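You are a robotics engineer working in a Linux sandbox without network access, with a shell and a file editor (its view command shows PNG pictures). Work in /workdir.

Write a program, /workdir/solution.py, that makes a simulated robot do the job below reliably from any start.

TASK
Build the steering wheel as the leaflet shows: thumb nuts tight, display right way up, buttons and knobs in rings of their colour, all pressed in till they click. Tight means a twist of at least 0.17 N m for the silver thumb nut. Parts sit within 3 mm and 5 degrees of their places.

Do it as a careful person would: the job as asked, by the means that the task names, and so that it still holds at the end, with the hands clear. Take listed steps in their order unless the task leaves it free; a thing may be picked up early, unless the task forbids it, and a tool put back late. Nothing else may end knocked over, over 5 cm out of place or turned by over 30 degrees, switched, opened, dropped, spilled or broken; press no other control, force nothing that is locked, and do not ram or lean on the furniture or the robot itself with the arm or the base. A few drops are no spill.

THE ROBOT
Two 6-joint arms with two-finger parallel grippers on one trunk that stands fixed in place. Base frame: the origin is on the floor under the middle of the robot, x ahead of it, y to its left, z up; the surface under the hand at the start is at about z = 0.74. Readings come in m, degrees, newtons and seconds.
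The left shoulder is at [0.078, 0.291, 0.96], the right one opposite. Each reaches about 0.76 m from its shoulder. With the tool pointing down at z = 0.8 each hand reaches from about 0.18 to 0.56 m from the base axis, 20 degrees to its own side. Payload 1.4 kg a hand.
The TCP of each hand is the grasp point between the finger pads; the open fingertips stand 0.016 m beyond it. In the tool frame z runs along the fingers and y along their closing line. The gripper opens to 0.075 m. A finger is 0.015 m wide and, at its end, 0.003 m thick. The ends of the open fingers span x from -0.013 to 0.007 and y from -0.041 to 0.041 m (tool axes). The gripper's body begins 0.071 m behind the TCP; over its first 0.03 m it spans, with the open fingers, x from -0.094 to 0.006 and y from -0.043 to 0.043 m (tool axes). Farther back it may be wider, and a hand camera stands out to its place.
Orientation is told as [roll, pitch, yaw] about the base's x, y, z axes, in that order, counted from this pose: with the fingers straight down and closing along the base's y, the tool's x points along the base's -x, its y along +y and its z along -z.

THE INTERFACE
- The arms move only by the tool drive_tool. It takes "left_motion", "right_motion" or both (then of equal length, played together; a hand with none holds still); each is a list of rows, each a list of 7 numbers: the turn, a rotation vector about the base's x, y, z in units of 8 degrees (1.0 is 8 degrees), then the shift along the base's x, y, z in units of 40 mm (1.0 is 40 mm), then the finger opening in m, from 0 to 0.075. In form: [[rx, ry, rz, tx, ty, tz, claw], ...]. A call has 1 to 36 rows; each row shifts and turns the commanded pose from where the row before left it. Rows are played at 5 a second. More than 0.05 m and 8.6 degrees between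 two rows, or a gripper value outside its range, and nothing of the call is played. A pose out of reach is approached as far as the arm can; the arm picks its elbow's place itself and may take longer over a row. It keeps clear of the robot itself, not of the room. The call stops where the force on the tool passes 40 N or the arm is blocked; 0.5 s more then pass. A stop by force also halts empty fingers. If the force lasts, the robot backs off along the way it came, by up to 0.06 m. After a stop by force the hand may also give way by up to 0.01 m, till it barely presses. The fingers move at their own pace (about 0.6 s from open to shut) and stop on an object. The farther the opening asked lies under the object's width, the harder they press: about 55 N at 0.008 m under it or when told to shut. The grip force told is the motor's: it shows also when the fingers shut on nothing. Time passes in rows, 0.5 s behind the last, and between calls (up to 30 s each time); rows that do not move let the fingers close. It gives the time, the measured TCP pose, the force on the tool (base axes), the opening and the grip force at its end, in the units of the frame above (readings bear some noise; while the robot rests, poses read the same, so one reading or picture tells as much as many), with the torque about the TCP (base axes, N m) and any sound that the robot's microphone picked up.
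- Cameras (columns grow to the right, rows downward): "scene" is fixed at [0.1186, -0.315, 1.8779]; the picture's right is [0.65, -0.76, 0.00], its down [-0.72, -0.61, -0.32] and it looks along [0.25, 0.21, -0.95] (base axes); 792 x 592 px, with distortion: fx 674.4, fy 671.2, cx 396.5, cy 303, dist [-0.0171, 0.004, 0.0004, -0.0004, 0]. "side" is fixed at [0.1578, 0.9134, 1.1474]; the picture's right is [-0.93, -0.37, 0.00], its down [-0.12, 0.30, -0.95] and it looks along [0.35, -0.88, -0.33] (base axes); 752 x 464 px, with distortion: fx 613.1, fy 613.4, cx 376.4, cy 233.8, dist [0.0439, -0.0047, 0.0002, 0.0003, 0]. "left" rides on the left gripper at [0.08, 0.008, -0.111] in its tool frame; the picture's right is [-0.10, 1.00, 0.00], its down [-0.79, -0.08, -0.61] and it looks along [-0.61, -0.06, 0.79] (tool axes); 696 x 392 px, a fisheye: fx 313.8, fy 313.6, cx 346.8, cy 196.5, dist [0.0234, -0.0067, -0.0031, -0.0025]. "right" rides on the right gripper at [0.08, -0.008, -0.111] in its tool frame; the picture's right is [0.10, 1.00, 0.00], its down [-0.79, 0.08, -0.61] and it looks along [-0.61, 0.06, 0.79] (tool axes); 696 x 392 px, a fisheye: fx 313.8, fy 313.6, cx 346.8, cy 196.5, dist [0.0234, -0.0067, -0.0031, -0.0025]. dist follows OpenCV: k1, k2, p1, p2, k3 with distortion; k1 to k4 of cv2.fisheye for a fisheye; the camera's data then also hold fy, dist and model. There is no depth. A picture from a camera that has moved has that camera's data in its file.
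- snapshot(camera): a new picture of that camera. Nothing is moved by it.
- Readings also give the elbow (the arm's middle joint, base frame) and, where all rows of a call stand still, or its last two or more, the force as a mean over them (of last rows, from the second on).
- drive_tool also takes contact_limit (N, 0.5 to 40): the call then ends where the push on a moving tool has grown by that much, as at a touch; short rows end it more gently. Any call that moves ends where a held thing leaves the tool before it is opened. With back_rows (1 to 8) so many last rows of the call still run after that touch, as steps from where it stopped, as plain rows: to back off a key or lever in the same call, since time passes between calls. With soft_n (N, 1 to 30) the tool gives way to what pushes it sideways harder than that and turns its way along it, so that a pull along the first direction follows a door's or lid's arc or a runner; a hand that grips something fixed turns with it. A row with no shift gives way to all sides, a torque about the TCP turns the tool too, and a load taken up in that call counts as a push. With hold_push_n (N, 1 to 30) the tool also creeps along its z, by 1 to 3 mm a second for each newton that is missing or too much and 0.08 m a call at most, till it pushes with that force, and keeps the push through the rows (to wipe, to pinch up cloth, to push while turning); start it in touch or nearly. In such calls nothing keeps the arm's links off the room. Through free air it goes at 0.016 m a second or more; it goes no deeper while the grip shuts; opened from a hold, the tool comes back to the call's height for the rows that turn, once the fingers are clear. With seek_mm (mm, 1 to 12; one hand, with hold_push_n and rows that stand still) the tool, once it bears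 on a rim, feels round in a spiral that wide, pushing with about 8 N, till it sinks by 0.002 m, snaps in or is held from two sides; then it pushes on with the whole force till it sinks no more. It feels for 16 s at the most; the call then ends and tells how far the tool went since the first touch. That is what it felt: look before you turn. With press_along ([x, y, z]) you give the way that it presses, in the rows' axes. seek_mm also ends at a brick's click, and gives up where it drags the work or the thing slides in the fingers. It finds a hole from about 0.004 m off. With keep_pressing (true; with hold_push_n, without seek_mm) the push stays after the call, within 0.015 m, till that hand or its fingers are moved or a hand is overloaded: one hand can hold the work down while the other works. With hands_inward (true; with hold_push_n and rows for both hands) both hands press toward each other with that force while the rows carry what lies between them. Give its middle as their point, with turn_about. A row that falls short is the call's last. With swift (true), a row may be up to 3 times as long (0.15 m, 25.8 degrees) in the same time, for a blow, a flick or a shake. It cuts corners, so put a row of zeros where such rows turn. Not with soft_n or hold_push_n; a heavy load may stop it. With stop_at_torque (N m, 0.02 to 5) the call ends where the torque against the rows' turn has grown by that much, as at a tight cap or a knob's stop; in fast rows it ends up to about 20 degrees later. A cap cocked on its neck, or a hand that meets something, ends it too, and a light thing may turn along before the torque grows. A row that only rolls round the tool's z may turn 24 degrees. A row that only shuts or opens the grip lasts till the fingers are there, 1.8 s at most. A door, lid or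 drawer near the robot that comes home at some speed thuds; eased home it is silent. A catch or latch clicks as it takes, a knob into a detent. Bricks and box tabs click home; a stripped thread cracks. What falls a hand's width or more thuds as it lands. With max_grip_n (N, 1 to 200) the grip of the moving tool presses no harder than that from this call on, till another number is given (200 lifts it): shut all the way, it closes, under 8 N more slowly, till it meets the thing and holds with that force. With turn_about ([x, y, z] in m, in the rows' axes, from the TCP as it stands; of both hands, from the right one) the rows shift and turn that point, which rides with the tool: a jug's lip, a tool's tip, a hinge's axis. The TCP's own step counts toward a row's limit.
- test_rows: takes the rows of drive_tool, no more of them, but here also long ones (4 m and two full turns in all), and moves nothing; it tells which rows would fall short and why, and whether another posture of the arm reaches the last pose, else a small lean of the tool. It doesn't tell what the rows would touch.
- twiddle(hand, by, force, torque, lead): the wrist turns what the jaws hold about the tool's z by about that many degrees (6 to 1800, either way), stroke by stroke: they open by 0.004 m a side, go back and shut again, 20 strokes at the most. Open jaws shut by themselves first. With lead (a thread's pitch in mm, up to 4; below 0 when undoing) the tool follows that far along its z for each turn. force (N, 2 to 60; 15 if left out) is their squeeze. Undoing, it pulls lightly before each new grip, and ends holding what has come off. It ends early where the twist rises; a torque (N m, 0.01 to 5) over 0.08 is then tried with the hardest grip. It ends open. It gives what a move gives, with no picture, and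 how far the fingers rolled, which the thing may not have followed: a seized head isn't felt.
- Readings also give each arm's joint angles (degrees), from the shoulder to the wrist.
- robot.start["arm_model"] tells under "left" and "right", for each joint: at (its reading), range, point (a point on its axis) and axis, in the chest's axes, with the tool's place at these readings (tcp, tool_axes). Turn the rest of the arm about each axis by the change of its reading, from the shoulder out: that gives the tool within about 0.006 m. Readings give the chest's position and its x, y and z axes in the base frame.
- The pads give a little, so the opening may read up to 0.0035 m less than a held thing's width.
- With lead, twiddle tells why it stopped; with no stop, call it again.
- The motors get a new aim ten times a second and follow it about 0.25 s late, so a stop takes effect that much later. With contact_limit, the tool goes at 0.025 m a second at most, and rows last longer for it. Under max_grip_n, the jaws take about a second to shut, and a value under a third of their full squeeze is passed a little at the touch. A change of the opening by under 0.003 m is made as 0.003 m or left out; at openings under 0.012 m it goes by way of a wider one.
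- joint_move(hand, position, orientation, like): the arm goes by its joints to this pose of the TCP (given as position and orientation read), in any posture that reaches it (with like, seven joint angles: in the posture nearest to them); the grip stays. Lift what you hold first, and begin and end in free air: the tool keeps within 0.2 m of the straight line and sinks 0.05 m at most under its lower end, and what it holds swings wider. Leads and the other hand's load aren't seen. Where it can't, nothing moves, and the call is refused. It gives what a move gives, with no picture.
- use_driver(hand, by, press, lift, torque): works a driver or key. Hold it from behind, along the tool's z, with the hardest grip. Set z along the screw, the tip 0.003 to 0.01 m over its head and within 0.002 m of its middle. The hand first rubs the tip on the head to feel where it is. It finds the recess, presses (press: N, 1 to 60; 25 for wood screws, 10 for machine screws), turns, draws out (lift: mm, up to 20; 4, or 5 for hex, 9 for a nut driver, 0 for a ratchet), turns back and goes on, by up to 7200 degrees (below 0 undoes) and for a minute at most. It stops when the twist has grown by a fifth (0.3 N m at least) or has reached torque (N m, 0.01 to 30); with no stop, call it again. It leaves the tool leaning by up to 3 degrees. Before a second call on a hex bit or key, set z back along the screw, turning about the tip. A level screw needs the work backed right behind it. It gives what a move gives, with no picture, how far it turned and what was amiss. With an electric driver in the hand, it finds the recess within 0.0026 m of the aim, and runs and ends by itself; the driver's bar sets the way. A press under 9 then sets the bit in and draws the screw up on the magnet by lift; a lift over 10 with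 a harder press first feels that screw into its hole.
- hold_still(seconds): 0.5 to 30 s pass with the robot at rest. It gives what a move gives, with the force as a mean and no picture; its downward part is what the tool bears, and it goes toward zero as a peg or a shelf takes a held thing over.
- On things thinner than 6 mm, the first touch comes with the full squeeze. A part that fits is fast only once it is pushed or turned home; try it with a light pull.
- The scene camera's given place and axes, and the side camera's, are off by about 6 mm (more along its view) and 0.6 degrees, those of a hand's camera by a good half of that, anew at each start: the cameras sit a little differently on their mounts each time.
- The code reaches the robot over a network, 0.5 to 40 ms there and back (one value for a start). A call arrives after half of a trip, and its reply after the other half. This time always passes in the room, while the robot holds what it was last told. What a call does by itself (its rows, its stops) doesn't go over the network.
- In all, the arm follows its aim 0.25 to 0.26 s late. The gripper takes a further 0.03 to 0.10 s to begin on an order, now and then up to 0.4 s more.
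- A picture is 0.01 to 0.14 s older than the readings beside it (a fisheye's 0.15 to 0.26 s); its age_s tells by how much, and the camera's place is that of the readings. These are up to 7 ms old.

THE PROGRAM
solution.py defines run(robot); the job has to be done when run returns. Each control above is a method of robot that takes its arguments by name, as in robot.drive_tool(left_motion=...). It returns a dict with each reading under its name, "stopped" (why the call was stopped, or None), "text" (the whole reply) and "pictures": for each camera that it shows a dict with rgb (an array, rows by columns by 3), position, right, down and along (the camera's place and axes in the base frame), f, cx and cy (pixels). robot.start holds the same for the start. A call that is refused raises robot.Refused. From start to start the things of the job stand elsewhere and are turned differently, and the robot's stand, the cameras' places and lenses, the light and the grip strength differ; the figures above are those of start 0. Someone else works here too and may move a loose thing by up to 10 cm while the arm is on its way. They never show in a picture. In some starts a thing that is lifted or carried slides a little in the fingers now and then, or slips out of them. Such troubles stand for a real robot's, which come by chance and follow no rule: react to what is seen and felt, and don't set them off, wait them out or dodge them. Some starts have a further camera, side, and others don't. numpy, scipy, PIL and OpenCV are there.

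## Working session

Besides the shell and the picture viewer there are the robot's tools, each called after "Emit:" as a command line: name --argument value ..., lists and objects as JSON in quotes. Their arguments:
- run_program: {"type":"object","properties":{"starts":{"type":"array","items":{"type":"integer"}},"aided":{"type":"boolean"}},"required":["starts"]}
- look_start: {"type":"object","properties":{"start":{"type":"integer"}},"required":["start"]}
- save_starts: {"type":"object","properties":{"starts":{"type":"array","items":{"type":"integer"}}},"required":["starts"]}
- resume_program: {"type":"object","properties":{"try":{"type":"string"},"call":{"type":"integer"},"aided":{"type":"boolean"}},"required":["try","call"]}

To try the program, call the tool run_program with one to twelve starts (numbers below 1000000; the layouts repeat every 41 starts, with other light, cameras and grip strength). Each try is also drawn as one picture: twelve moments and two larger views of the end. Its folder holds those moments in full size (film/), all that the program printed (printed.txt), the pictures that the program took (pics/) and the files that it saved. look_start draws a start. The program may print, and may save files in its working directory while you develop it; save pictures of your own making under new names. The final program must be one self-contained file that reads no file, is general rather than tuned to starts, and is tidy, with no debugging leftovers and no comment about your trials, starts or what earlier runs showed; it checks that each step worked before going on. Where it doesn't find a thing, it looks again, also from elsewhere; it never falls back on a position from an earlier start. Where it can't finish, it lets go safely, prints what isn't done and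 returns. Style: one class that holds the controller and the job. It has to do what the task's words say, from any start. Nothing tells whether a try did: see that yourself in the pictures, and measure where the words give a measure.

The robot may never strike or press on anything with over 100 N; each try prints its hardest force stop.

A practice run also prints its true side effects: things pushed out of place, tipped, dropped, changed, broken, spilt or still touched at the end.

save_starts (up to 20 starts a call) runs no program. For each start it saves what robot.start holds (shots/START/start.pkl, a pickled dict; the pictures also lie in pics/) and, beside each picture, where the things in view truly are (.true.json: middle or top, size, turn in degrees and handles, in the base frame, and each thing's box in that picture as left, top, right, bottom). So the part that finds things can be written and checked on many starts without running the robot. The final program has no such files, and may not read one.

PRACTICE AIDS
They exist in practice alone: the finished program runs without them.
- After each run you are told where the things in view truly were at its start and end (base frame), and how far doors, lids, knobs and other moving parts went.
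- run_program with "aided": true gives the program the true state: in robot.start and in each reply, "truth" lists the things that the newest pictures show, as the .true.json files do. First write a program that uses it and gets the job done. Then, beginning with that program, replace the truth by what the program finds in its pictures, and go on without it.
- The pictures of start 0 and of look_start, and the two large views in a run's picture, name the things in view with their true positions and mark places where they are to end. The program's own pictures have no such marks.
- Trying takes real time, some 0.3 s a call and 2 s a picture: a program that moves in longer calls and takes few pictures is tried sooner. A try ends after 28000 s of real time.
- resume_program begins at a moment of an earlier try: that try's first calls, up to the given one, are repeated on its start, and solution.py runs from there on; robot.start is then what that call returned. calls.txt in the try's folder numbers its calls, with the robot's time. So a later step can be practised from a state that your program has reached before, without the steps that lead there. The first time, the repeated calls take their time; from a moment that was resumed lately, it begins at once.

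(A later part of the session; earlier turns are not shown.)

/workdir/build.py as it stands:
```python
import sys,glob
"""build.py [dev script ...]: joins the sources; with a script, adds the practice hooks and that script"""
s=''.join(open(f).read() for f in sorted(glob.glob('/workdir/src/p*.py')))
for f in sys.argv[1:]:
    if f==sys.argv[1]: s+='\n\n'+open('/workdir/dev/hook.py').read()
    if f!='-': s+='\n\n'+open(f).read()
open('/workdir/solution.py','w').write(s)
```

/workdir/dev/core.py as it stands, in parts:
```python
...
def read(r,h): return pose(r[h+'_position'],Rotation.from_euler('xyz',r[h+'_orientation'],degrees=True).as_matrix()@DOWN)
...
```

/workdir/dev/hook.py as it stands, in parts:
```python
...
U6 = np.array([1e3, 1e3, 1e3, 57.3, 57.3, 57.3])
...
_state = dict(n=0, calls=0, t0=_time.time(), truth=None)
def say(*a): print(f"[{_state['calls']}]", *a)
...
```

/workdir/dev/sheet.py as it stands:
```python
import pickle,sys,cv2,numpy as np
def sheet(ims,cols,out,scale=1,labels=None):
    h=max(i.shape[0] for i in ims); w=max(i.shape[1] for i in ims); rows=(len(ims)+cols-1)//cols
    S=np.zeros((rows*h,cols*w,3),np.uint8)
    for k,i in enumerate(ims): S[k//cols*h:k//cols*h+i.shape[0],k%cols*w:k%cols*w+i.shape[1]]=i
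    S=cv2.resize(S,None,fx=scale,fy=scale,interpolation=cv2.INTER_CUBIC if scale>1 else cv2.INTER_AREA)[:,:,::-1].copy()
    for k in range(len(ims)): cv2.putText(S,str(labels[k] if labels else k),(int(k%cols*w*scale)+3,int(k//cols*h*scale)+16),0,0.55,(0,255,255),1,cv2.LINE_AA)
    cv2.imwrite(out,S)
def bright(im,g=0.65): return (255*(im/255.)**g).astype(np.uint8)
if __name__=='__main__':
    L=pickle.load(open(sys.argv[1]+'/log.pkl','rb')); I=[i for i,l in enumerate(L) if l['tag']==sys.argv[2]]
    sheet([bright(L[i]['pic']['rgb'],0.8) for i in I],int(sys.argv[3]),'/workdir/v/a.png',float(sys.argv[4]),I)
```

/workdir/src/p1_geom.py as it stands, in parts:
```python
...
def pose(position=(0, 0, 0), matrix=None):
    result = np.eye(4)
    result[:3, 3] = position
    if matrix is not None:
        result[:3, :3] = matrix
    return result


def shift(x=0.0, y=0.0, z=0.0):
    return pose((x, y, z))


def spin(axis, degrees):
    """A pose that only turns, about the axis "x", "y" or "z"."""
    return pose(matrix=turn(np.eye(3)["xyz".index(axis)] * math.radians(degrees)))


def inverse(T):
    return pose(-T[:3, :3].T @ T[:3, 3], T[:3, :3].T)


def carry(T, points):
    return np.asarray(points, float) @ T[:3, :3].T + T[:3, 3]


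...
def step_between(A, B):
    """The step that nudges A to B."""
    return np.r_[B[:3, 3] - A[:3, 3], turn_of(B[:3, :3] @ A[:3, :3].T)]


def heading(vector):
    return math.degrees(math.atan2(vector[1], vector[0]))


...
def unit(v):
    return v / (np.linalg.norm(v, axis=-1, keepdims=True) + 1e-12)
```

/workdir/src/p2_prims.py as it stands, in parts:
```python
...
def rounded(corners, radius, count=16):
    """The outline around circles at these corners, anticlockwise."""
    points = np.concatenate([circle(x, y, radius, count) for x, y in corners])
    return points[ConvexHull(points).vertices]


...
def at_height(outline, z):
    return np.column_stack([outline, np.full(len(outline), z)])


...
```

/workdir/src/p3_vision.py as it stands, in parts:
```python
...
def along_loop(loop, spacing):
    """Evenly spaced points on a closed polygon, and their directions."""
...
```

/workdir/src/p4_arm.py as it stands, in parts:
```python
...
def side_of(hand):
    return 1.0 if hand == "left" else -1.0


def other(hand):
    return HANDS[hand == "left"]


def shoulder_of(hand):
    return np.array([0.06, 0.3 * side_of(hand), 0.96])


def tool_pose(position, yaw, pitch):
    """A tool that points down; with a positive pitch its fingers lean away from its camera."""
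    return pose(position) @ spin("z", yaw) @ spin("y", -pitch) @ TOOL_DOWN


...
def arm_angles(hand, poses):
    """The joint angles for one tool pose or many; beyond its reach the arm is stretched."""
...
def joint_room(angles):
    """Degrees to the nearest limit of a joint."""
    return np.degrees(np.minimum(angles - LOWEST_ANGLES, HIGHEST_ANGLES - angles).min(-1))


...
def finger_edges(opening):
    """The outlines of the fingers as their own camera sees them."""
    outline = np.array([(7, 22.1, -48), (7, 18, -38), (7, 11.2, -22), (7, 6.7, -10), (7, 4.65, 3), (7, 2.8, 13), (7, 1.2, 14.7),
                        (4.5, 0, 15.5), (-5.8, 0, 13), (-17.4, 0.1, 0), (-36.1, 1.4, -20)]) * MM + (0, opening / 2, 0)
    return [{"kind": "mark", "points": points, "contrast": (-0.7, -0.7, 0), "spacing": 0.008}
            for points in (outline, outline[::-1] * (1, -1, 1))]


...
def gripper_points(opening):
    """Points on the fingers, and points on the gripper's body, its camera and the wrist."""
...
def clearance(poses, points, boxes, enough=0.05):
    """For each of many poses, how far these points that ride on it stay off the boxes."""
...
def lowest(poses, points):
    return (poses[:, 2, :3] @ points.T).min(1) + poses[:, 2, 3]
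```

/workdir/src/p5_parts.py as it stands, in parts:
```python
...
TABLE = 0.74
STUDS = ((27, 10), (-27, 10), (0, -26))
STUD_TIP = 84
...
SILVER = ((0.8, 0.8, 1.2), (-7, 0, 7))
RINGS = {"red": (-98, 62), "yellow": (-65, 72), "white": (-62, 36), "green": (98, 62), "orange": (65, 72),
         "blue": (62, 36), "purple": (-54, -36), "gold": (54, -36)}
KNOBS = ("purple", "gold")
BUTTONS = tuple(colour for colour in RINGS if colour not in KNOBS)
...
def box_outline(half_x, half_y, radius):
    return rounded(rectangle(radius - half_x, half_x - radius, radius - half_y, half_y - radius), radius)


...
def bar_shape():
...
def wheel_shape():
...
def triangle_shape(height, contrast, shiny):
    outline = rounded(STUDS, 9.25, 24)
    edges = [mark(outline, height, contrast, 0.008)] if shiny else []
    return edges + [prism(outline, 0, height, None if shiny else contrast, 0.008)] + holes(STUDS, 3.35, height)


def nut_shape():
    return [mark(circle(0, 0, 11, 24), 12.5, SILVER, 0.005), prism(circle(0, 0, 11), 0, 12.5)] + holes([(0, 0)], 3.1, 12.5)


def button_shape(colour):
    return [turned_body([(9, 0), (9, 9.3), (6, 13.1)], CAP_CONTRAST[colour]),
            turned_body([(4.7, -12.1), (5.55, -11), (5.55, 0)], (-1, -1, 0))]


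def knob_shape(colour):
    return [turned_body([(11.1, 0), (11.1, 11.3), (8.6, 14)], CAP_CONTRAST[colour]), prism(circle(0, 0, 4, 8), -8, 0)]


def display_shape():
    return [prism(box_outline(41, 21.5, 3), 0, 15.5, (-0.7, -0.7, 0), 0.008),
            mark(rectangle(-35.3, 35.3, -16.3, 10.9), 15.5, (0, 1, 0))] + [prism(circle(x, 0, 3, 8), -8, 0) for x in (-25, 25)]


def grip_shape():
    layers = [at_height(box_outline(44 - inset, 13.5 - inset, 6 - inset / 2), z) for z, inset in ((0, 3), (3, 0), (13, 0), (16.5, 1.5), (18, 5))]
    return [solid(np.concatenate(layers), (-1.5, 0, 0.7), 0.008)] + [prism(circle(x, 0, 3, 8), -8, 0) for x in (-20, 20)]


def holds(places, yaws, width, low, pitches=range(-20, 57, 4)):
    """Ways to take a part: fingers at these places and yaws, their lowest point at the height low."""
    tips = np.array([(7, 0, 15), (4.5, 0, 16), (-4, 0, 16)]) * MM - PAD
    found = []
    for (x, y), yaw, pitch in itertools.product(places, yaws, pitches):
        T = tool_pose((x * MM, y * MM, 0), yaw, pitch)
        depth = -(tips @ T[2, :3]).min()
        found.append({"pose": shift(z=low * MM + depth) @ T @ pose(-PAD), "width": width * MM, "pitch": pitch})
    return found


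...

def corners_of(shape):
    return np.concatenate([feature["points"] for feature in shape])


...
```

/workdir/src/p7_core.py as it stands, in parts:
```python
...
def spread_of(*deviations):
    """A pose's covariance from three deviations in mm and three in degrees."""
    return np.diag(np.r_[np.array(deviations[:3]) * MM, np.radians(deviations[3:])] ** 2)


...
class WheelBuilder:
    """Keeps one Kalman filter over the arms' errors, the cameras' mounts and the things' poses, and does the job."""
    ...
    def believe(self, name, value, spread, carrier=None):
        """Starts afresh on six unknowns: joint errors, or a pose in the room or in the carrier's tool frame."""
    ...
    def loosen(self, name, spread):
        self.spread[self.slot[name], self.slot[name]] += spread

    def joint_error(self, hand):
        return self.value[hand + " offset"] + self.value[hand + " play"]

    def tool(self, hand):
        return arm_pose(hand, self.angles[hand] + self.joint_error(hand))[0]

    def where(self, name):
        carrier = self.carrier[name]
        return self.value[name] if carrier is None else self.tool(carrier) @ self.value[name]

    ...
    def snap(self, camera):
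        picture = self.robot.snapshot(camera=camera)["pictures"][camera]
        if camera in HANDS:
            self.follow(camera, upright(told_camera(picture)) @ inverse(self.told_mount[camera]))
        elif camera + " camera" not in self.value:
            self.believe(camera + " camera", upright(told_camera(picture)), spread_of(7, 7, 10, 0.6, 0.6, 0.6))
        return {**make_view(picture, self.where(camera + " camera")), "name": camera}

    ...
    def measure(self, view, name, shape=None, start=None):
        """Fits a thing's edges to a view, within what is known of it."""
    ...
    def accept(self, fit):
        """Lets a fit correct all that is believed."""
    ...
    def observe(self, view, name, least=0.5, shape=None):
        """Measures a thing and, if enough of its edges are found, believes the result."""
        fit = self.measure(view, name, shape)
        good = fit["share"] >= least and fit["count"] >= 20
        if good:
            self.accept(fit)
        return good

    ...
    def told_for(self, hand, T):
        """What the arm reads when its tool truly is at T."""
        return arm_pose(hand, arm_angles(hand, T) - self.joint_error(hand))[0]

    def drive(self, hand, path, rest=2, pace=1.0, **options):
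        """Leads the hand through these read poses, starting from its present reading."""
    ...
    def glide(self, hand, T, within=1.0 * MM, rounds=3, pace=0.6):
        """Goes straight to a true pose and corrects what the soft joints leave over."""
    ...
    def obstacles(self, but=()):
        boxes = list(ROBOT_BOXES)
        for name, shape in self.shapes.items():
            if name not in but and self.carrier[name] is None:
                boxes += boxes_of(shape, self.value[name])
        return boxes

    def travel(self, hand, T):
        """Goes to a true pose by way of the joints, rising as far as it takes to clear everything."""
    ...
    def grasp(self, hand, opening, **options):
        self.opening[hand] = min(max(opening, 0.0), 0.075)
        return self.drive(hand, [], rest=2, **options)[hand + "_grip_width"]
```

```bash
cd /workdir; python - <<'E'
s=open('src/p5_parts.py').read()
a=s.index('def holds(places'); b=s.index('def corners_of')
s=s[:a]+'''def pinches(outline, yaws, most_slant):
    """Where two fingers can pinch a convex outline: middle, yaw, width, and the friction angle that it takes."""
    points, tangents = along_loop(at_height(outline, 0), 0.5)
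    found = []
    for yaw in yaws:
        frame = spin("z", yaw)[:2, :2]
        flat, normals = points[:, :2] @ frame, np.cross(tangents, UP)[:, :2] @ frame
        middle = (flat[:, 0].min() + flat[:, 0].max()) / 2
        for along in middle + np.arange(-42, 43, 2.0):
            covered = np.flatnonzero(abs(flat[:, 0] - along) < 5)
            if not flat[:, 0].min() + 7 < along < flat[:, 0].max() - 7:
                continue
            nearness = 0.03 * abs(flat[covered, 0] - along)
            first, second = covered[np.argmax(flat[covered, 1] - nearness)], covered[np.argmin(flat[covered, 1] + nearness)]
            line = unit(flat[first] - flat[second])
            slant = math.degrees(math.acos(np.clip(min(line @ normals[first], -line @ normals[second]), -1, 1)))
            width = flat[first, 1] - flat[second, 1]
            if slant <= most_slant and width < 65:
                found.append((frame @ (along, (flat[first, 1] + flat[second, 1]) / 2), yaw, width, slant))
    return found


def holds(places, low, pitches=range(-16, 57, 4)):
    """Tool poses for these pinches at all pitches, with the fingers' lowest point at the height low."""
    tips = np.array([(7, 0, 15), (4.5, 0, 16), (-4, 0, 16)]) * MM - PAD
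    pitched = [tool_pose((0, 0, 0), 0, pitch) for pitch in pitches]
    pitched = np.array([shift(z=low * MM - (tips @ T[2, :3]).min()) @ T @ pose(-PAD) for T in pitched])
    poses = np.concatenate([shift(x * MM, y * MM) @ spin("z", yaw) @ pitched for (x, y), yaw, _, _ in places])
    widths, slants = np.repeat([place[2:] for place in places], len(pitched), axis=0).T
    offsets = np.repeat([np.linalg.norm(place[0]) for place in places], len(pitched))
    fault = slants / 50 + offsets / 400 + np.tile((np.array(pitches) - 8.0) ** 2, len(places)) / 4000
    return {"poses": poses, "widths": widths * MM, "fault": fault}


def outline_holds(outline, low, yaws):
    """For each yaw, the pinches that take the least friction, near the middle and towards both ends."""
    best = {}
    for place in pinches(outline, yaws, 36):
        key = place[1], round(place[0][0] / 24)
        cost = place[3] + 0.1 * abs(place[0][0] - 24 * key[1])
        if key not in best or cost < best[key][0]:
            best[key] = cost, place
    return holds([place for _, place in best.values()], low)


def make_parts():
    """The parts in the leaflet's order: shape, seat on the jig, the turns that leave it the same, and ways to hold it."""
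    def part(name, kind, shape, seat, turns, ways):
        return {"name": name, "kind": kind, "shape": shape, "seat": shift(*np.array(seat[:3]) * MM) @ spin("z", sum(seat[3:])),
                "turns": turns, "holds": ways}

    def round_holds(width, low):
        return holds([((0, 0), yaw, width, 0) for yaw in any_turn], low)

    any_turn = tuple(range(0, 360, 15))
    lobes = [((x, y), yaw, 20, 0) for x in (-87.5, 87.5) for y in (-23, 27) for yaw in (90, -90)]
    rims = [((x, -8), yaw, 32, 0) for x in (-115, 115) for yaw in (90, -90)]
    triangle = rounded(STUDS, 9.25, 24)
    triangle_yaws = [side + offset for side in (0, 53.1, 126.9, 180, 233.1, 306.9) for offset in (-24, -12, 0, 12, 24)]
    parts = [part("paddle bar", "bar", bar_shape(), (0, 0, 40), (0,), holds(lobes, -5)),
             part("spacer", "spacer", triangle_shape(14, SILVER, True), (0, 0, 44), (0,), outline_holds(triangle, 3, triangle_yaws)),
             part("wheel plate", "wheel", wheel_shape(), (0, 0, 58), (0,), holds(rims, -5)),
             part("clamp plate", "clamp", triangle_shape(8, (1.2, -1.2, 0), False), (0, 0, 62), (0,),
                  outline_holds(triangle, 1.5, triangle_yaws))]
    for number, (x, y) in enumerate(STUDS):
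        parts.append(part(f"thumb nut {number + 1}", "nut", nut_shape(), (x, y, 70), any_turn, round_holds(22, 2.5)))
    for colour in BUTTONS:
        parts.append(part(colour + " button", colour, button_shape(colour), (*RINGS[colour], 62), any_turn, round_holds(18, 2)))
    for colour in KNOBS:
        parts.append(part(colour + " knob", colour, knob_shape(colour), (*RINGS[colour], 62), any_turn, round_holds(22, 2.5)))
    long_yaws = [side + offset for side in (0, 180) for offset in (-42, -34, -26, -18, 0, 18, 26, 34, 42)]
    parts.append(part("display", "display", display_shape(), (0, 62, 62), (0,), outline_holds(box_outline(41, 21.5, 3), 2.5, long_yaws)))
    for side in HANDS:
        parts.append(part(side + " grip", "grip", grip_shape(), (-116 * side_of(side), -10, 62, 90), (0, 180),
                          outline_holds(box_outline(44, 13.5, 6), 2.5, long_yaws)))
    return parts


'''+s[b:]
open('src/p5_parts.py','w').write(s)
E
cat > src/p8_job.py <<'E'

    # ------------------------------------------------------------ choosing how to hold a part

    def ease(self, hand, poses, openings, boxes):
        """How easily the hand takes each of these poses: 1 with room to spare, below 0 not at all."""
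        error = self.joint_error(hand)
        room = np.minimum(*(joint_room(arm_angles(hand, shift(z=rise) @ poses) - error) for rise in (0.0, 0.03)))
        result = np.minimum(room / 16, 1.0)
        sizes = np.round(np.broadcast_to(openings, len(poses)) / 0.004)
        for size in np.unique(sizes[result > 0]):
            chosen = (result > 0) & (sizes == size)
            fingers, body = gripper_points(min(size * 0.004, 0.075))
            finger_gap = clearance(shift(z=3 * MM) @ poses[chosen], fingers, boxes, 0.005)
            finger_gap = np.minimum(finger_gap, lowest(poses[chosen], fingers) - TABLE + 3 * MM)
            body_gap = np.minimum(clearance(poses[chosen], body, boxes, 0.016), lowest(poses[chosen], body) - TABLE)
            result[chosen] = np.minimum.reduce([result[chosen], finger_gap / 0.004, body_gap / 0.015])
        return result

    def seat_of(self, part):
        return self.where("jig" if part["seat"][2, 3] < 0.06 or part["kind"] in ("clamp", "nut") else "wheel plate") @ (
            part["seat"] if part["seat"][2, 3] < 0.06 or part["kind"] in ("clamp", "nut") else shift(z=-0.058) @ part["seat"])

    def seat_ease(self, hand, part, ways):
        """For each way to hold a part: how easily it is seated, and at which of its equal turns."""
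        seats = np.array([self.seat_of(part) @ spin("z", angle) for angle in part["turns"]])
        poses = (seats[None] @ ways["poses"][:, None]).reshape(-1, 4, 4)
        openings = np.repeat(ways["widths"] + 0.008, len(seats))
        ease = self.ease(hand, poses, openings, self.obstacles([part["name"]]))
        ease = (ease - 0.15 * abs(arm_angles(hand, poses)[:, 5]) * (ease > 0.3)).reshape(-1, len(seats))
        return ease.max(1), ease.argmax(1)

    def choose(self, part):
        best = None
        T, ways = self.where(part["name"]), part["holds"]
        for hand in HANDS:
            poses = T @ ways["poses"]
            taking = self.ease(hand, poses, ways["widths"] + 0.012, self.obstacles([part["name"]]))
            seating, turns = self.seat_ease(hand, part, ways)
            worst = np.minimum(taking, seating)
            score = np.where(worst > 0.1, worst - ways["fault"] + 0.3 * seating - 0.1 * abs(arm_angles(hand, poses)[:, 5]), -9)
            index = score.argmax()
            if worst[index] > 0.1 and (best is None or score[index] > best["score"]):
                best = {"score": score[index], "hand": hand, "pose": ways["poses"][index], "width": ways["widths"][index],
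                        "turn": part["turns"][turns[index]]}
        return best
E
cat > dev/aid.py <<'E'
NAMES = {'paddle bar': ('shift paddle bar', (0, -.4, 2)), 'spacer': ('wheel spacer', (0, -8, 7)), 'wheel plate': ('steering wheel plate', (0, 11, 2)), 'clamp plate': ('clamp plate', (0, -8, 4)), 'display': ('dash display', (0, 0, 4))}
for _c in BUTTONS: NAMES[_c + ' button'] = (_c + ' push button', (0, 0, .5))
for _c in KNOBS: NAMES[_c + ' knob'] = (_c + ' rotary knob', (0, 0, 3))
for _i in range(3): NAMES[f'thumb nut {_i + 1}'] = ('silver thumb nut', (0, 0, 6.3))
def true_pose(truth, name):
    if name not in NAMES: return None
    n, c = NAMES[name]; L = [t for t in truth if t['name'] == n]; i = int(name[-1]) - 1 if 'nut' in name else 0
    if len(L) <= i: return None
    t = L[i]; return pose(t['centre']) @ spin('z', t['yaw']) @ spin('x', t['tilt']) @ pose(-np.array(c) * MM)
def show(T): return np.r_[T[:3, 3] * 1e3, heading(T[:3, 0]), math.degrees(math.acos(min(T[2, 2], 1)))]
def showtool(T): return np.r_[T[:3, 3] * 1e3, heading(T[:3, 1]) - 90, math.degrees(math.asin(-T[2, 0])), math.degrees(math.asin(T[2, 1]))]
def forces(b, h): return np.array(b.reading.get(h + '_mean force', b.reading[h + '_contact_force']))
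def aim_camera(b, h, target, yaw, pitch, dist):
    T = tool_pose((0, 0, 0), yaw, pitch); C = T @ b.value[h + ' camera']
    look = unit(C[:3, 2] - .18 * C[:3, 1])
    return pose(target - look * dist - C[:3, 3]) @ T
def park(b, h):
    b.opening[h] = .075; b.travel(h, tool_pose((.27, .47 * side_of(h), .95), 0, 5))
def setup(b, J):
    b.believe('jig', shift(J[0], J[1], TABLE) @ spin('z', -90), spread_of(8, 8, .3, .05, .05, 1))
    truth = b.robot.snapshot(camera='scene')['truth']
    for p in b.parts:
        T = true_pose(truth, p['name'])
        if T is not None: b.believe(p['name'], T, spread_of(6, 6, .5, .3, .3, 3)); b.shapes[p['name']] = p['shape']
def calibrate(b, h, n=5):
    J = b.where('jig'); target = carry(J, (0, -.025, .02)); az = heading(target - shoulder_of(h)); k = 0
    for dy, pitch, dist in ((0, 0, .27), (45, 20, .24), (-45, 20, .24), (0, 35, .22), (-80*side_of(h), -10, .26), (60*side_of(h), -10, .3))[:n]:
        T = aim_camera(b, h, target, az + dy, pitch, dist)
        if b.ease(h, T[None], .075, b.obstacles())[0] < .3: say('skip view'); continue
        b.travel(h, T); v = b.snap(h)
        b.observe(v, h + ' fingers', .35, finger_edges(b.reading[h + '_grip_width']))
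        if k == 0:
            fits = [b.measure(v, 'jig', start=shift(x, y) @ b.where('jig')) for x in (-.02, 0, .02) for y in (-.02, 0, .02)]
            f = max(fits, key=lambda f: f['share']); say('first', f['share'], f['step'] * U6); b.accept(f)
        else: b.observe(v, 'jig')
        k += 1
    say(h, 'offsets', np.degrees(b.value[h + ' offset']), 'jig', show(b.where('jig')))
E
cat > dev/e1.py <<'E'
def pick(b, part, way):
    h, name = way['hand'], part['name']
    b.opening[h] = min(way['width'] + .012, .075)
    for rise in (.045, .02):
        T = shift(z=rise) @ b.where(name) @ way['pose']
        (b.travel if rise > .03 else b.glide)(h, T)
        v = b.snap(h); b.observe(v, name); b.observe(v, 'jig', .6)
    say(name, 'seen', show(b.where(name)), 'true', show(true_pose(_state['truth'], name)) if true_pose(_state['truth'], name) is not None else '')
    T = b.where(name) @ way['pose']
    say('miss', b.glide(h, shift(z=.008) @ T) * 1e3, b.glide(h, T) * 1e3, forces(b, h))
    before = inverse(b.tool(h)) @ b.where(name)
    w = b.grasp(h, 0); say('width', w, way['width'], b.reading[h + '_gripper_force'], forces(b, h))
    b.believe(name, before, spread_of(1.5, 2, 1.5, 2, 2, 2), h); b.held[h] = name
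    b.glide(h, shift(z=.03) @ b.tool(h), rounds=1); v = b.snap(h); b.observe(v, name)
def hover(b, part, way, clear):
    h, name = way['hand'], part['name']
    goal = lambda z: shift(z=z) @ b.seat_of(part) @ spin('z', way['turn']) @ inverse(b.value[name])
    b.travel(h, goal(clear + .02))
    for z in (clear + .012, clear + .004, clear + .003):
        v = b.snap(h); b.loosen(name, spread_of(.3, .1, .3, .3, .5, .3)); b.observe(v, name); b.observe(v, 'jig')
        if 'wheel plate' != name and part['seat'][2, 3] > .06: b.observe(v, 'wheel plate')
        say('off', step_between(b.seat_of(part) @ spin('z', way['turn']), b.where(name)) * U6)
        say('miss', b.glide(h, goal(z), within=.6 * MM) * 1e3, forces(b, h))
    return goal
def stack(b, part):
    way = b.choose(part); h, name = way['hand'], part['name']; say('====', name, h, way['score'], showtool(way['pose']))
    if b.tool(other(h))[1, 3] * side_of(h) > -.4: park(b, other(h))
    pick(b, part, way)
    clear = STUD_TIP * MM - part['seat'][2, 3]
    goal = hover(b, part, way, clear)
    for z in (clear - .003, clear - .008):
        b.drive(h, [b.told_for(h, goal(z))], pace=.1, contact_limit=6)
        say('down', step_between(b.seat_of(part), b.where(name)) * U6, forces(b, h), b.reading[h + '_torque'])
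    v = b.snap(h); b.loosen(name, spread_of(.3, .1, .3, 2, 2, 2)); b.observe(v, name); b.observe(v, 'jig')
    say('off', step_between(b.seat_of(part), b.where(name)) * U6)
    b.drive(h, [b.told_for(h, goal(0))], pace=.15, contact_limit=8)
    say('down', step_between(b.seat_of(part), b.where(name)) * U6, forces(b, h), b.reading[h + '_torque'])
    b.grasp(h, way['width'] + .010); b.held[h] = None
    b.believe(name, b.seat_of(part), spread_of(.7, .7, .5, .3, .3, 1.2))
    b.glide(h, shift(z=.05) @ b.tool(h), rounds=1); v = b.snap(h); b.observe(v, 'jig'); b.observe(v, name)
    say('placed', step_between(b.seat_of(part), b.where(name)) * U6, show(b.where('jig')), show(true_pose(_state['truth'], name)))
def run(robot):
    b = WheelBuilder(robot); b.believe('jig', shift(.487, -.043, TABLE) @ spin('z', -90), spread_of(8, 8, .3, .05, .05, 1))
    for h in HANDS: park(b, h)
    setup(b, (.487, -.043))
    for h in ('right', 'left'):
        calibrate(b, h, 6)
        if h == 'right': park(b, h)
    for part in b.parts[:4]: stack(b, part)
    for h in HANDS: park(b, h)
    pickle.dump({k: v for k, v in b.__dict__.items() if k not in ('robot', 'reading')}, open('state.pkl', 'wb'))
E
python build.py dev/aid.py dev/e1.py; cd dev; python - <<'E'
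from core import *
import time; t=time.time()
P=make_parts(); print(time.time()-t,[(p['name'],len(p['holds']['poses'])) for p in P])
for pl in pinches(box_outline(41,21.5,3),[34,42],40): print(np.round(pl[0],1),np.round(pl[1:],1))
E
```

```text
Traceback (most recent call last):
  File "<stdin>", line 1, in <module>
  File "/workdir/dev/core.py", line 3, in <module>
    for f in sorted(glob.glob('/workdir/src/p*.py')): exec(compile(open(f).read(),f,'exec'))
                                                           ~~~~~~~^^^^^^^^^^^^^^^^^^^^^^^^^
  File "/workdir/src/p8_job.py", line 4
    def ease(self, hand, poses, openings, boxes):
IndentationError: unexpected indent
```

```bash
cd /workdir/dev; sed -i "s/^for f in sorted(glob.glob.*/exec(compile(''.join(open(f).read() for f in sorted(glob.glob('\/workdir\/src\/p*.py'))),'src','exec'))/" core.py; python - <<'E'
from core import *
import time; t=time.time()
P=make_parts(); print(time.time()-t,[(p['name'],len(p['holds']['poses'])) for p in P])
for pl in pinches(box_outline(41,21.5,3),[34,42],40): print(np.round(pl[0],1),np.round(pl[1:],1))
E
```

```text
0.1430070400238037 [('paddle bar', 152), ('spacer', 1102), ('wheel plate', 76), ('clamp plate', 1102), ('thumb nut 1', 456), ('thumb nut 2', 456), ('thumb nut 3', 456), ('red button', 456), ('yellow button', 456), ('white button', 456), ('green button', 456), ('orange button', 456), ('blue button', 456), ('purple knob', 456), ('gold knob', 456), ('display', 798), ('left grip', 1026), ('right grip', 1026)]
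[-29.4  -3. ] [34.  51.1 34.4]
[-27.3  -2.4] [34.  52.5 36.6]
[-25.3  -1.9] [34.  53.9 38.7]
[-23.2  -1.4] [34.  55.3 39.7]
[23.3  1.3] [34.  55.2 39.8]
[25.3  1.8] [34.  53.8 38.3]
[27.4  2.4] [34.  52.4 36.1]
[29.3  3. ] [34.  51.3 34.3]
```

Emit:
run_program --starts '[0]' --aided true

```text
start 0: the program ran to its end; ended at 204 s after 137 calls; force stops 0; side effects: none; picture: runs/009_start0/film.png
truly, at the start (base frame, m): shift paddle bar middle [0.327, 0.292, 0.764], turned -74.0 degrees; wheel spacer middle [0.337, -0.379, 0.747], turned -5.0 degrees; steering wheel plate middle [0.522, 0.268, 0.764], turned -104.0 degrees; clamp plate middle [0.229, -0.356, 0.744], turned -53.0 degrees; silver thumb nut middle [0.353, 0.045, 0.746], turned 146.0 degrees; silver thumb nut middle [0.361, -0.024, 0.746], turned -61.0 degrees; silver thumb nut middle [0.375, -0.159, 0.746], turned -78.0 degrees; red push button middle [0.213, -0.041, 0.749], turned 163.0 degrees; yellow push button middle [0.338, 0.093, 0.749], turned -95.0 degrees; white push button middle [0.343, -0.082, 0.749], turned -3.0 degrees; green push button middle [0.252, -0.003, 0.749], turned 5.0 degrees; orange push button middle [0.35, -0.272, 0.749], turned 16.0 degrees; blue push button middle [0.288, -0.021, 0.758], turned -90.0 degrees; purple rotary knob middle [0.46, -0.385, 0.755], turned -90.0 degrees; gold rotary knob middle [0.536, -0.503, 0.751], turned -2.0 degrees; dash display middle [0.527, -0.415, 0.756], turned -90.0 degrees
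truly, at the end (base frame, m): shift paddle bar middle [0.487, -0.045, 0.782], turned -90.0 degrees; wheel spacer middle [0.296, -0.461, 0.747], turned -4.0 degrees; steering wheel plate middle [0.496, -0.048, 0.824], turned -90.0 degrees; clamp plate middle [0.48, -0.045, 0.83], turned -90.0 degrees; silver thumb nut middle [0.353, 0.045, 0.746], turned 146.0 degrees; silver thumb nut middle [0.361, -0.024, 0.746], turned -61.0 degrees; silver thumb nut middle [0.375, -0.159, 0.746], turned -78.0 degrees; red push button middle [0.213, -0.041, 0.749], turned 163.0 degrees; yellow push button middle [0.338, 0.093, 0.749], turned -95.0 degrees; white push button middle [0.343, -0.082, 0.749], turned -3.0 degrees; green push button middle [0.252, -0.003, 0.749], turned 5.0 degrees; orange push button middle [0.35, -0.272, 0.749], turned 16.0 degrees; blue push button middle [0.288, -0.021, 0.758], turned -90.0 degrees; purple rotary knob middle [0.46, -0.385, 0.755], turned -90.0 degrees; gold rotary knob middle [0.536, -0.503, 0.751], turned -2.0 degrees; dash display middle [0.527, -0.415, 0.756], turned -90.0 degrees
17589008446 [-2.2 -0.8  0.8]
[129]   reply drive_tool stopped in row 3 (right hand): the force on the tool changed by as much as was asked; the commanded pose now lies on the row's line, as far along as the tool got {"right joints allow a turn about the tool's z of": [20.0, -60.0], 'stopped in row 3 (right hand)': "the force on the tool changed by as much as was asked; the commanded pose now lies on the row's line, as far along as the tool got"}
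[129] down [-0.3  1.2 25.9  0.6  0.1 -0.1] [-1.2 -0.4  1. ] [0.03, 0.0, -0.03]
[130]   reply drive_tool stopped in row 3 (right hand): the force on the tool changed by as much as was asked; the commanded pose now lies on the row's line, as far along as the tool got {"right joints allow a turn about the tool's z of": [20.0, -60.0], 'stopped in row 3 (right hand)': "the force on the tool changed by as much as was asked; the commanded pose now lies on the row's line, as far along as the tool got"}
[130] down [-0.3  1.5 26.   1.1  0.3 -0.1] [0.2 0.1 1.3] [0.03, -0.07, -0.03]
[131]   reply snapshot  {'taken': ''}
[131]   see r clamp plate ok 0.94 n235 [ 0.2 -0.2  0.4 -1.4 -0.7  0.1] sd [0.2 0.4 0.4 2.  2.  2. ]
[131]   see r jig ok 0.71 n63 [-0.6  1.4  0.2  0.1  0.   0.1] sd [1.9 1.5 3.  0.4 0.4 0.2]
[131] off [ 0.1  1.1 25.8 -0.4 -0.4 -0.1]
[132]   reply drive_tool stopped in row 3 (right hand): the force on the tool changed by as much as was asked; the commanded pose now lies on the row's line, as far along as the tool got {"right joints allow a turn about the tool's z of": [20.0, -60.0], 'stopped in row 3 (right hand)': "the force on the tool changed by as much as was asked; the commanded pose now lies on the row's line, as far along as the tool got"}
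[132] down [ 2.   0.7 27.2 -0.6 -0.7 -0.2] [-2.8 -1.2 -0.3] [0.03, -0.02, 0.04]
[133]   reply drive_tool  {"right joints allow a turn about the tool's z of": [20.0, -60.0]}
[134]   reply drive_tool  {"right joints allow a turn about the tool's z of": [20.0, -30.0]}
[135]   reply snapshot  {'taken': ''}
[135]   see r jig ok 0.74 n52 [-0.7  0.4  0.1  0.   0.1  0.1] sd [2.8 2.5 3.1 0.4 0.5 0.4]
[135]   see r clamp plate NO 0.40 n156 [ 2.4 -5.9  7.7  0.8 -0.1 -0.9] sd [1.  1.2 2.5 0.5 0.4 1.2]
[135] placed [ 0.  0.  0. -0.  0. -0.] [483.5 -46.8 740.  -90.4   0. ] [488. -45. 826. -90.   0.]
[136]   reply drive_tool  {"left joints allow a turn about the tool's z of": [80.0, -160.0]}
[137]   reply drive_tool  {"right joints allow a turn about the tool's z of": [160.0, -80.0]}
```

```bash
cd /workdir; grep -v "joints allow a turn.*\]}$" runs/009_start0/printed.txt | grep -v "reply snapshot" | cut -c1-170 | head -150
```

```text
[3] skip view
[5]   see r right fingers ok 0.68 n338 [-0.5 -6.   2.4  0.2  0.  -0. ] sd [2.7 3.5 4.  0.3 0.3 0.3]
[5] first 0.8728754668838716 [ 3.5  2.4  2.1 -0.6 -2.   1.3]
[7]   see r right fingers ok 0.65 n338 [ 0. -0. -0.  0. -0.  0.] sd [0.3 0.3 0.3 0.1 0.2 0.2]
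[7]   see r jig ok 0.90 n345 [-0.4  1.1  2.   0.1  0.2  0. ] sd [4.7 5.3 4.9 0.8 0.9 0.7]
[9]   see r right fingers ok 0.65 n338 [ 0.1 -0.  -0.  -0.  -0.   0. ] sd [0.2 0.2 0.2 0.1 0.1 0.2]
[9]   see r jig ok 0.92 n363 [ 1.7 -0.9 -0.2  0.1 -0.  -0.4] sd [4.4 4.2 4.7 0.6 0.7 0.6]
[9] skip view
[9] skip view
[9] right offsets [-0.4  0.1  0.3  0.7  1.   1.2] jig [483.  -42.7 740.  -90.2   0. ]
[10] skip view
[12]   see l left fingers ok 0.65 n326 [-0.9 -2.   0.7 -0.2 -0.2 -0.1] sd [3.6 2.6 4.  0.3 0.3 0.3]
[12] first 0.9388287127501636 [ 2.6 -4.8 -0.7  0.3  0.6 -1.4]
[14]   see l left fingers ok 0.68 n326 [ 0.   0.   0.  -0.1  0.1 -0.1] sd [0.3 0.3 0.3 0.2 0.1 0.2]
[14]   see l jig ok 0.84 n306 [ 0.2  1.5  0.4 -0.2 -0.3 -0.3] sd [5.2 4.9 5.3 0.7 0.9 0.7]
[16]   see l left fingers ok 0.64 n326 [-0.  0.  0.  0.  0. -0.] sd [0.2 0.2 0.2 0.1 0.1 0.2]
[16]   see l jig ok 0.93 n319 [-1.1 -1.   1.  -0.1 -0.2  0.3] sd [4.4 4.6 5.  0.6 0.6 0.6]
[16] skip view
[16] skip view
[16] left offsets [-0.3 -0.5  0.9 -0.6  0.6 -1.6] jig [484.4 -46.5 740.  -90.3   0. ]
[16] ==== paddle bar left 0.9675555475890781 [-87.5  25.1  11.6  90.   12.    0. ]
[18]   see l paddle bar ok 0.86 n319 [-4.1 -2.1 -2.4  0.2  0.6 -0.5] sd [7.7 6.8 2.4 0.5 0.7 3.1]
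[18]   see l jig ok 0.82 n42 [-1.8 -0.8  0.6 -0.1 -0.  -0.1] sd [4.9 3.7 1.8 0.3 0.3 0.5]
[21]   see l paddle bar ok 0.85 n363 [-1.1 -1.4  0.1  0.   0.1 -0.3] sd [2.2 1.4 1.2 0.3 0.4 0.3]
[21]   see l jig ok 0.89 n28 [-0.2  0.  -0.3  0.  -0.  -0.1] sd [1.5 1.3 1.1 0.2 0.2 0.3]
[21] paddle bar seen [327.4 290.3 761.9 -74.3   0.2] true [327.4 292.1 762.  -74.    0. ]
[24] miss 0.7368940281848447 0.8806869979512766 [-0.1  0.2  0.7]
[25] width 0.019 0.02 55.6 [0.7 0.1 4.6]
[27]   see l paddle bar ok 0.82 n372 [-0.4 -0.9  1.  -0.3  0.2  0.1] sd [1.6 2.  1.5 2.  2.  2. ]
[29]   see l paddle bar ok 0.81 n373 [ 0.1 -0.1 -0.   0.1  0.   0. ] sd [0.4 0.3 0.4 0.3 0.5 0.3]
[29]   see l jig ok 0.78 n130 [ 0.5  0.4  1.3 -0.1 -0.2  0.2] sd [4.7 4.3 4.5 0.5 0.7 0.6]
[29] off [-1.5 -2.3 65.3  0.3  0.  -1.2]
[32] miss 2.262219906048489 [-1.   0.5 -1.7]
[33]   see l paddle bar ok 0.81 n373 [ 0.1 -0.  -0.  -0.   0.   0.1] sd [0.4 0.2 0.4 0.3 0.5 0.3]
[33]   see l jig ok 0.81 n126 [ 0.9 -0.2  1.8 -0.1 -0.2  0. ] sd [3.2 2.8 3.4 0.4 0.5 0.4]
[33] off [ 1.8 -1.3 55.2 -0.1 -0.3  0.2]
[36] miss 2.7988048855112857 [ 0.9 -0.3 -1.4]
[37]   see l paddle bar ok 0.80 n374 [ 0.  -0.1  0.1  0.1 -0.1  0.1] sd [0.4 0.2 0.4 0.3 0.5 0.3]
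[37]   see l jig ok 0.79 n109 [-0.7 -0.8  0.5 -0.1 -0.  -0.2] sd [2.8 2.2 3.2 0.3 0.5 0.3]
[37] off [-1.   1.7 45.7  0.4  0.5  0.4]
[38] miss 0.5538496241909892 [ 0.1  0.1 -1.4]
[39] down [ 0.2  0.8 42.9  0.  -0.  -0.2] [ 2.  -1.4 -0.7] [0.12, -0.02, -0.03]
[40] down [ 0.6  0.2 36.6 -0.1 -0.1 -0.2] [ 0.1 -0.5 -1.3] [0.1, -0.02, 0.02]
[41]   see l paddle bar ok 0.92 n332 [ 0.2 -0.1  0.3 -0.1  0.1  0.1] sd [0.4 0.2 0.4 2.  2.  2. ]
[41]   see l jig ok 0.84 n105 [-0.3  0.1 -0.2 -0.   0.1 -0. ] sd [2.3 1.7 2.3 0.3 0.4 0.3]
[41] off [ 1.2  0.2 36.8 -0.1 -0.  -0. ]
[42] down [ 0.9  0.2  3.5 -0.3 -0.2  0. ] [-1.7  0.8 -0.6] [0.06, 0.02, -0.02]
[45]   see l jig ok 0.68 n100 [-0.6  0.   1.   0.1  0.1 -0. ] sd [3.3 2.8 3.3 0.4 0.5 0.4]
[45]   see l paddle bar ok 0.77 n265 [ 1.6 -0.2 -0.1  0.2  0.1  0.1] sd [2.1 2.7 0.7 0.3 0.3 1.3]
[45] placed [ 1.3  0.1 -0.1  0.2  0.2  0.1] [483.3 -46.9 740.1 -90.3   0. ] [487.4 -45.  780.  -90.    0. ]
[45] ==== spacer right 0.9210895060828234 [-10.9  -4.5  19.6  53.1  12.    0. ]
[48]   see r spacer NO 0.00 n181 [ 0.  0.  0. -0. -0.  0.] sd [7.6 6.7 2.6 0.6 0.8 3.1]
[48]   see r jig NO 0.00 n0 [0. 0. 0. 0. 0. 0.] sd [5.5 4.1 4.4 0.5 0.8 0.6]
[50]   see r spacer NO 0.00 n221 [ 0.  0.  0. -0. -0. -0.] sd [7.6 6.7 2.6 0.6 0.8 3.1]
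[50]   see r jig NO 0.00 n0 [0. 0. 0. 0. 0. 0.] sd [5.5 4.  4.4 0.5 0.8 0.6]
[50] spacer seen [ 337.7 -371.   740.    -5.     0. ] true [ 296.6 -453.   740.    -4.     0. ]
[52] miss 0.5152985033230919 0.9624753229729077 [-0.3 -0.1  0.8]
[53] width 0.0 0.06155637791065216 38.2 [-1.1 -0.1  0.9]
[55]   see r spacer NO 0.06 n196 [ 2.3 -2.3 -0.4 -0.6  3.1 -1.6] sd [1.8 1.7 1.5 2.  2.  2. ]
[57]   see r spacer NO 0.18 n195 [-2.1 -3.   1.8  0.2 -2.4 -4.4] sd [1.7 1.9 1.5 2.  2.1 2. ]
[57]   see r jig ok 0.76 n161 [-1.  -0.5  0.3  0.4  0.4  0.1] sd [4.5 4.5 4.2 0.6 0.7 0.6]
[57] off [ 2.9  4.5 62.9  0.1 -0.6  0.4]
[60] miss 0.5292313122044094 [ 0.9  1.  -0.5]
[61]   see r spacer NO 0.13 n185 [1.4 0.2 0.8 2.  0.1 2. ] sd [1.7 1.9 1.6 2.1 2.1 2.1]
[61]   see r jig ok 0.76 n157 [ 1.5 -0.7  1.5  0.2 -0.1 -0.1] sd [2.3 2.  2.3 0.3 0.4 0.3]
[61] off [-1.1  0.7 50.8 -0.3  0.1 -0. ]
[64] miss 4.505109923597679 [-1.9 -1.4 -0.5]
[65]   see r spacer NO 0.20 n191 [-0.2 -2.9  4.8 -5.3 -3.1 -8.4] sd [1.8 1.9 1.6 2.1 2.1 2.1]
[65]   see r jig ok 0.74 n154 [-1.3  0.8 -1.3  0.1  0.3  0.2] sd [2.2 1.9 2.2 0.3 0.4 0.2]
[65] off [ 4.6  1.7 47.7  0.4 -1.1 -0.2]
[68] miss 6.318616726162518 [ 0.8  0.7 -0.4]
[69] down [ 0.2 -0.1 39.   0.1 -0.1  0.1] [ 1.   1.  -0.1] [-0.04, 0.02, -0.01]
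[70] down [ 1.5  2.  34.   0.2 -0.2  0.3] [-2.5 -1.8 -0.1] [-0.02, 0.02, -0.02]
[71]   see r spacer NO 0.08 n207 [-2.1 -1.4  0.3 -1.2  0.6 -6.6] sd [1.8 1.9 1.6 2.9 2.9 2.9]
[71]   see r jig ok 0.75 n172 [-0.6  0.9  0.   0.1  0.1  0.1] sd [2.5 2.1 2.3 0.3 0.4 0.3]
[71] off [ 2.3  1.3 34.   0.1 -0.2  0.2]
[72] down [-0.6 -0.7  0.2  0.  -0.1  0.1] [-0.6 -0.6  0.5] [-0.03, 0.01, -0.01]
[75]   see r jig ok 0.78 n175 [-0.1  1.8  1.5  0.3  0.   0. ] sd [3.  2.9 2.9 0.4 0.5 0.4]
[75]   see r spacer NO 0.23 n138 [ 1.7  0.1  0.7  0.1 -0.   0.2] sd [1.  1.  0.7 0.3 0.3 1.2]
[75] placed [-0. -0.  0.  0. -0.  0.] [483.3 -46.8 740.1 -90.4   0. ] [ 296.6 -453.   740.    -4.     0. ]
[75] ==== wheel plate left 0.8783498989640428 [-115.    -9.3   11.5   90.     8.     0. ]
[78]   see l wheel plate ok 0.95 n388 [-2.  -0.7  0.1  0.2  0.  -0.5] sd [7.  7.1 3.5 0.5 0.8 3.1]
[78]   see l jig ok 0.88 n32 [-1.   0.1 -0.4  0.1  0.1 -0. ] sd [4.2 2.9 1.6 0.3 0.3 0.5]
[81]   see l wheel plate ok 0.91 n391 [-0.6 -1.4  0.   0.   0.  -0.2] sd [1.8 1.3 1.6 0.2 0.4 0.3]
[81]   see l jig ok 0.97 n21 [-0.2  0.2 -0.2  0.   0.  -0. ] sd [1.  1.6 1.  0.2 0.2 0.3]
[81] wheel plate seen [ 510.2  269.6  762.1 -104.4    0.1] true [ 511.3  270.7  762.  -104.     0. ]
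[83] miss 0.7374270885629638 0.8680548181266938 [-0.1  0.1  0.8]
[84] width 0.0286 0.032 55.5 [-2.8 -0.3  1.2]
[86]   see l wheel plate ok 0.90 n309 [-0.  -1.7  1.4 -0.1 -0.3  0.3] sd [1.6 2.  1.5 2.  2.  2. ]
[88]   see l wheel plate ok 0.89 n309 [ 0. -0.  0. -0.  0. -0.] sd [0.4 0.3 0.4 0.3 0.5 0.3]
[88]   see l jig ok 0.91 n169 [ 1.4 -1.   2.6 -0.  -0.3  0.2] sd [4.2 3.8 4.1 0.5 0.6 0.5]
[88] off [-5.8  3.9 44.6  0.6  0.7 -1.1]
[91] miss 3.8660963701051685 [ 2.  -1.1 -1.9]
[92]   see l wheel plate ok 0.89 n308 [ 0. -0. -0.  0. -0.  0.] sd [0.4 0.2 0.4 0.3 0.5 0.3]
[92]   see l jig ok 0.88 n188 [-1.4 -1.4  1.  -0.   0.  -0.2] sd [2.  1.4 2.  0.3 0.4 0.3]
[92] off [ 0.6  1.3 32.8  0.2  0.1  0.4]
[94] miss 0.38364506882114424 [ 0.7 -0.3 -1.3]
[95]   see l wheel plate ok 0.88 n308 [ 0. -0. -0.  0. -0.  0.] sd [0.4 0.2 0.4 0.3 0.5 0.3]
[95]   see l jig ok 0.88 n194 [-0.8 -0.3 -0.4  0.   0.1 -0.1] sd [1.9 1.2 1.8 0.2 0.3 0.2]
[95] off [ 1.5 -0.2 30.3 -0.  -0.3  0.3]
[98] miss 0.9123056509988781 [ 0.1  0.2 -2.3]
[99] down [-1.   0.5 25.5  0.2  0.2 -0.1] [-1.9  0.6 -1.8] [0.26, 0.06, 0.02]
[100]   reply drive_tool stopped in row 4 (left hand): the force on the tool changed by as much as was asked; the commanded pose now lies on the row's line, as far along 
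[100] down [-0.5 -0.9 23.1 -0.2  0.2 -0.2] [-1.3  1.8  2.7] [-0.06, -0.02, -0.05]
[101]   see l wheel plate ok 0.89 n309 [-0.  -0.   0.1 -0.1 -0.  -0. ] sd [0.4 0.2 0.4 2.  2.  2. ]
[101]   see l jig ok 0.91 n180 [ 0.2  0.9 -0.5  0.2 -0.   0. ] sd [2.  1.4 2.4 0.3 0.4 0.2]
[101] off [-0.6 -1.7 23.6 -0.5  0.3 -0.2]
[102]   reply drive_tool stopped in row 4 (left hand): the force on the tool changed by as much as was asked; the commanded pose now lies on the row's line, as far along 
[102] down [-1.3 -2.  19.3 -1.1  0.3 -0.2] [3.  0.1 0.9] [-0.2, 0.11, 0.07]
[105]   see l jig ok 0.95 n98 [-0.4  0.2  0.5  0.   0.  -0.1] sd [3.1 2.7 3.  0.4 0.5 0.4]
[105]   see l wheel plate NO 0.17 n380 [ 0.3 -1.4 -0.5  0.7  0.3  0.5] sd [1.  1.  0.8 0.3 0.3 1.2]
[105] placed [-0.  0. -0. -0. -0.  0.] [483.4 -47.  740.1 -90.4   0. ] [485. -48. 822. -90.   0.]
[105] ==== clamp plate right 0.6336684765547135 [-12.1  -7.4  18.   24.  -12.    0. ]
[108]   see r clamp plate ok 0.95 n210 [-13.5   0.5  -1.1   0.1   0.9   0.5] sd [7.4 6.5 1.6 0.6 0.8 3.1]
[108]   see r jig ok 0.96 n97 [-7.2  2.5 -5.7 -0.6  0.5  0.8] sd [4.  3.7 3.  0.4 0.4 0.6]
[110]   see r clamp plate ok 0.95 n238 [-1.5 -0.2  0.2 -0.1  0.2  0.1] sd [2.1 1.2 0.8 0.4 0.5 0.3]
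[110]   see r jig ok 0.93 n64 [-0.4  0.1 -0.3 -0.1 -0.   0.1] sd [1.3 1.1 1.2 0.2 0.2 0.3]
[110] clamp plate seen [ 230.3 -350.9  740.2  -53.4    0.1] true [ 235.4 -351.2  740.   -53.     0. ]
[112] miss 0.9095926999671322 0.9672648342570594 [ 0.2 -0.1  0.6]
[113] width 0.0616 0.06215942751904031 55.1 [ 1.  -0.1  3.5]
[115]   see r clamp plate ok 0.80 n236 [ 0.2 -0.1  0.1 -0.6  0.   0.7] sd [1.6 1.9 1.5 2.  2.  2. ]
[117]   see r clamp plate ok 0.98 n237 [-0.1  0.1  0.6 -0.2 -0.4  0.1] sd [0.3 0.4 0.5 0.7 0.8 0.4]
[117]   see r jig ok 0.77 n62 [-0.2  1.9  0.3  0.2 -0.  -0.1] sd [4.2 3.9 4.  0.5 0.7 0.6]
[117]   see r wheel plate NO 0.32 n306 [-2.2 -2.2 12.6  1.4 -0.3 -0.3] sd [1.  1.2 2.6 0.5 0.4 1.2]
[117] off [-3.1 -2.5 41.  -1.2 -0.2  0.7]
[120] miss 3.910960192635522 [-1.3 -0.4 -1.1]
[121]   see r clamp plate ok 0.96 n237 [-0.1  0.1  0.3  0.  -0.1  0. ] sd [0.3 0.4 0.4 0.6 0.6 0.4]
[121]   see r jig ok 0.75 n61 [ 0.7 -0.6  0.1 -0.  -0.1 -0.1] sd [2.4 2.  3.2 0.4 0.5 0.3]
[121]   see r wheel plate NO 0.31 n315 [-2.8 -2.3 12.2  1.2 -0.5 -0.9] sd [1.1 1.3 2.7 0.5 0.4 1.2]
[121] off [ 2.5  2.6 35.7  0.4 -0.6  0.1]
[124] miss 0.992640309620145 [3.2 0.7 4. ]
[125]   see r clamp plate ok 0.96 n236 [ 0.1 -0.2  0.2 -0.6 -0.1  0.1] sd [0.2 0.4 0.4 0.6 0.5 0.3]
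[125]   see r jig ok 0.75 n63 [-0.3  0.  -0.3 -0.   0.   0. ] sd [2.4 1.9 3.3 0.4 0.5 0.3]
[125]   see r wheel plate NO 0.20 n317 [-4.3 -2.   3.2 -0.1  0.  -1.3] sd [1.1 1.2 2.7 0.5 0.4 1.2]
[125] off [ 0.6  1.8 26.1  0.2 -0.3 -0.1]
[128] miss 0.6338517589008446 [-2.2 -0.8  0.8]
[129]   reply drive_tool stopped in row 3 (right hand): the force on the tool changed by as much as was asked; the commanded pose now lies on the row's line, as far along
[129] down [-0.3  1.2 25.9  0.6  0.1 -0.1] [-1.2 -0.4  1. ] [0.03, 0.0, -0.03]
[130]   reply drive_tool stopped in row 3 (right hand): the force on the tool changed by as much as was asked; the commanded pose now lies on the row's line, as far along
[130] down [-0.3  1.5 26.   1.1  0.3 -0.1] [0.2 0.1 1.3] [0.03, -0.07, -0.03]
[131]   see r clamp plate ok 0.94 n235 [ 0.2 -0.2  0.4 -1.4 -0.7  0.1] sd [0.2 0.4 0.4 2.  2.  2. ]
[131]   see r jig ok 0.71 n63 [-0.6  1.4  0.2  0.1  0.   0.1] sd [1.9 1.5 3.  0.4 0.4 0.2]
[131] off [ 0.1  1.1 25.8 -0.4 -0.4 -0.1]
[132]   reply drive_tool stopped in row 3 (right hand): the force on the tool changed by as much as was asked; the commanded pose now lies on the row's line, as far along
[132] down [ 2.   0.7 27.2 -0.6 -0.7 -0.2] [-2.8 -1.2 -0.3] [0.03, -0.02, 0.04]
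[135]   see r jig ok 0.74 n52 [-0.7  0.4  0.1  0.   0.1  0.1] sd [2.8 2.5 3.1 0.4 0.5 0.4]
[135]   see r clamp plate NO 0.40 n156 [ 2.4 -5.9  7.7  0.8 -0.1 -0.9] sd [1.  1.2 2.5 0.5 0.4 1.2]
[135] placed [ 0.  0.  0. -0.  0. -0.] [483.5 -46.8 740.  -90.4   0. ] [488. -45. 826. -90.   0.]
```

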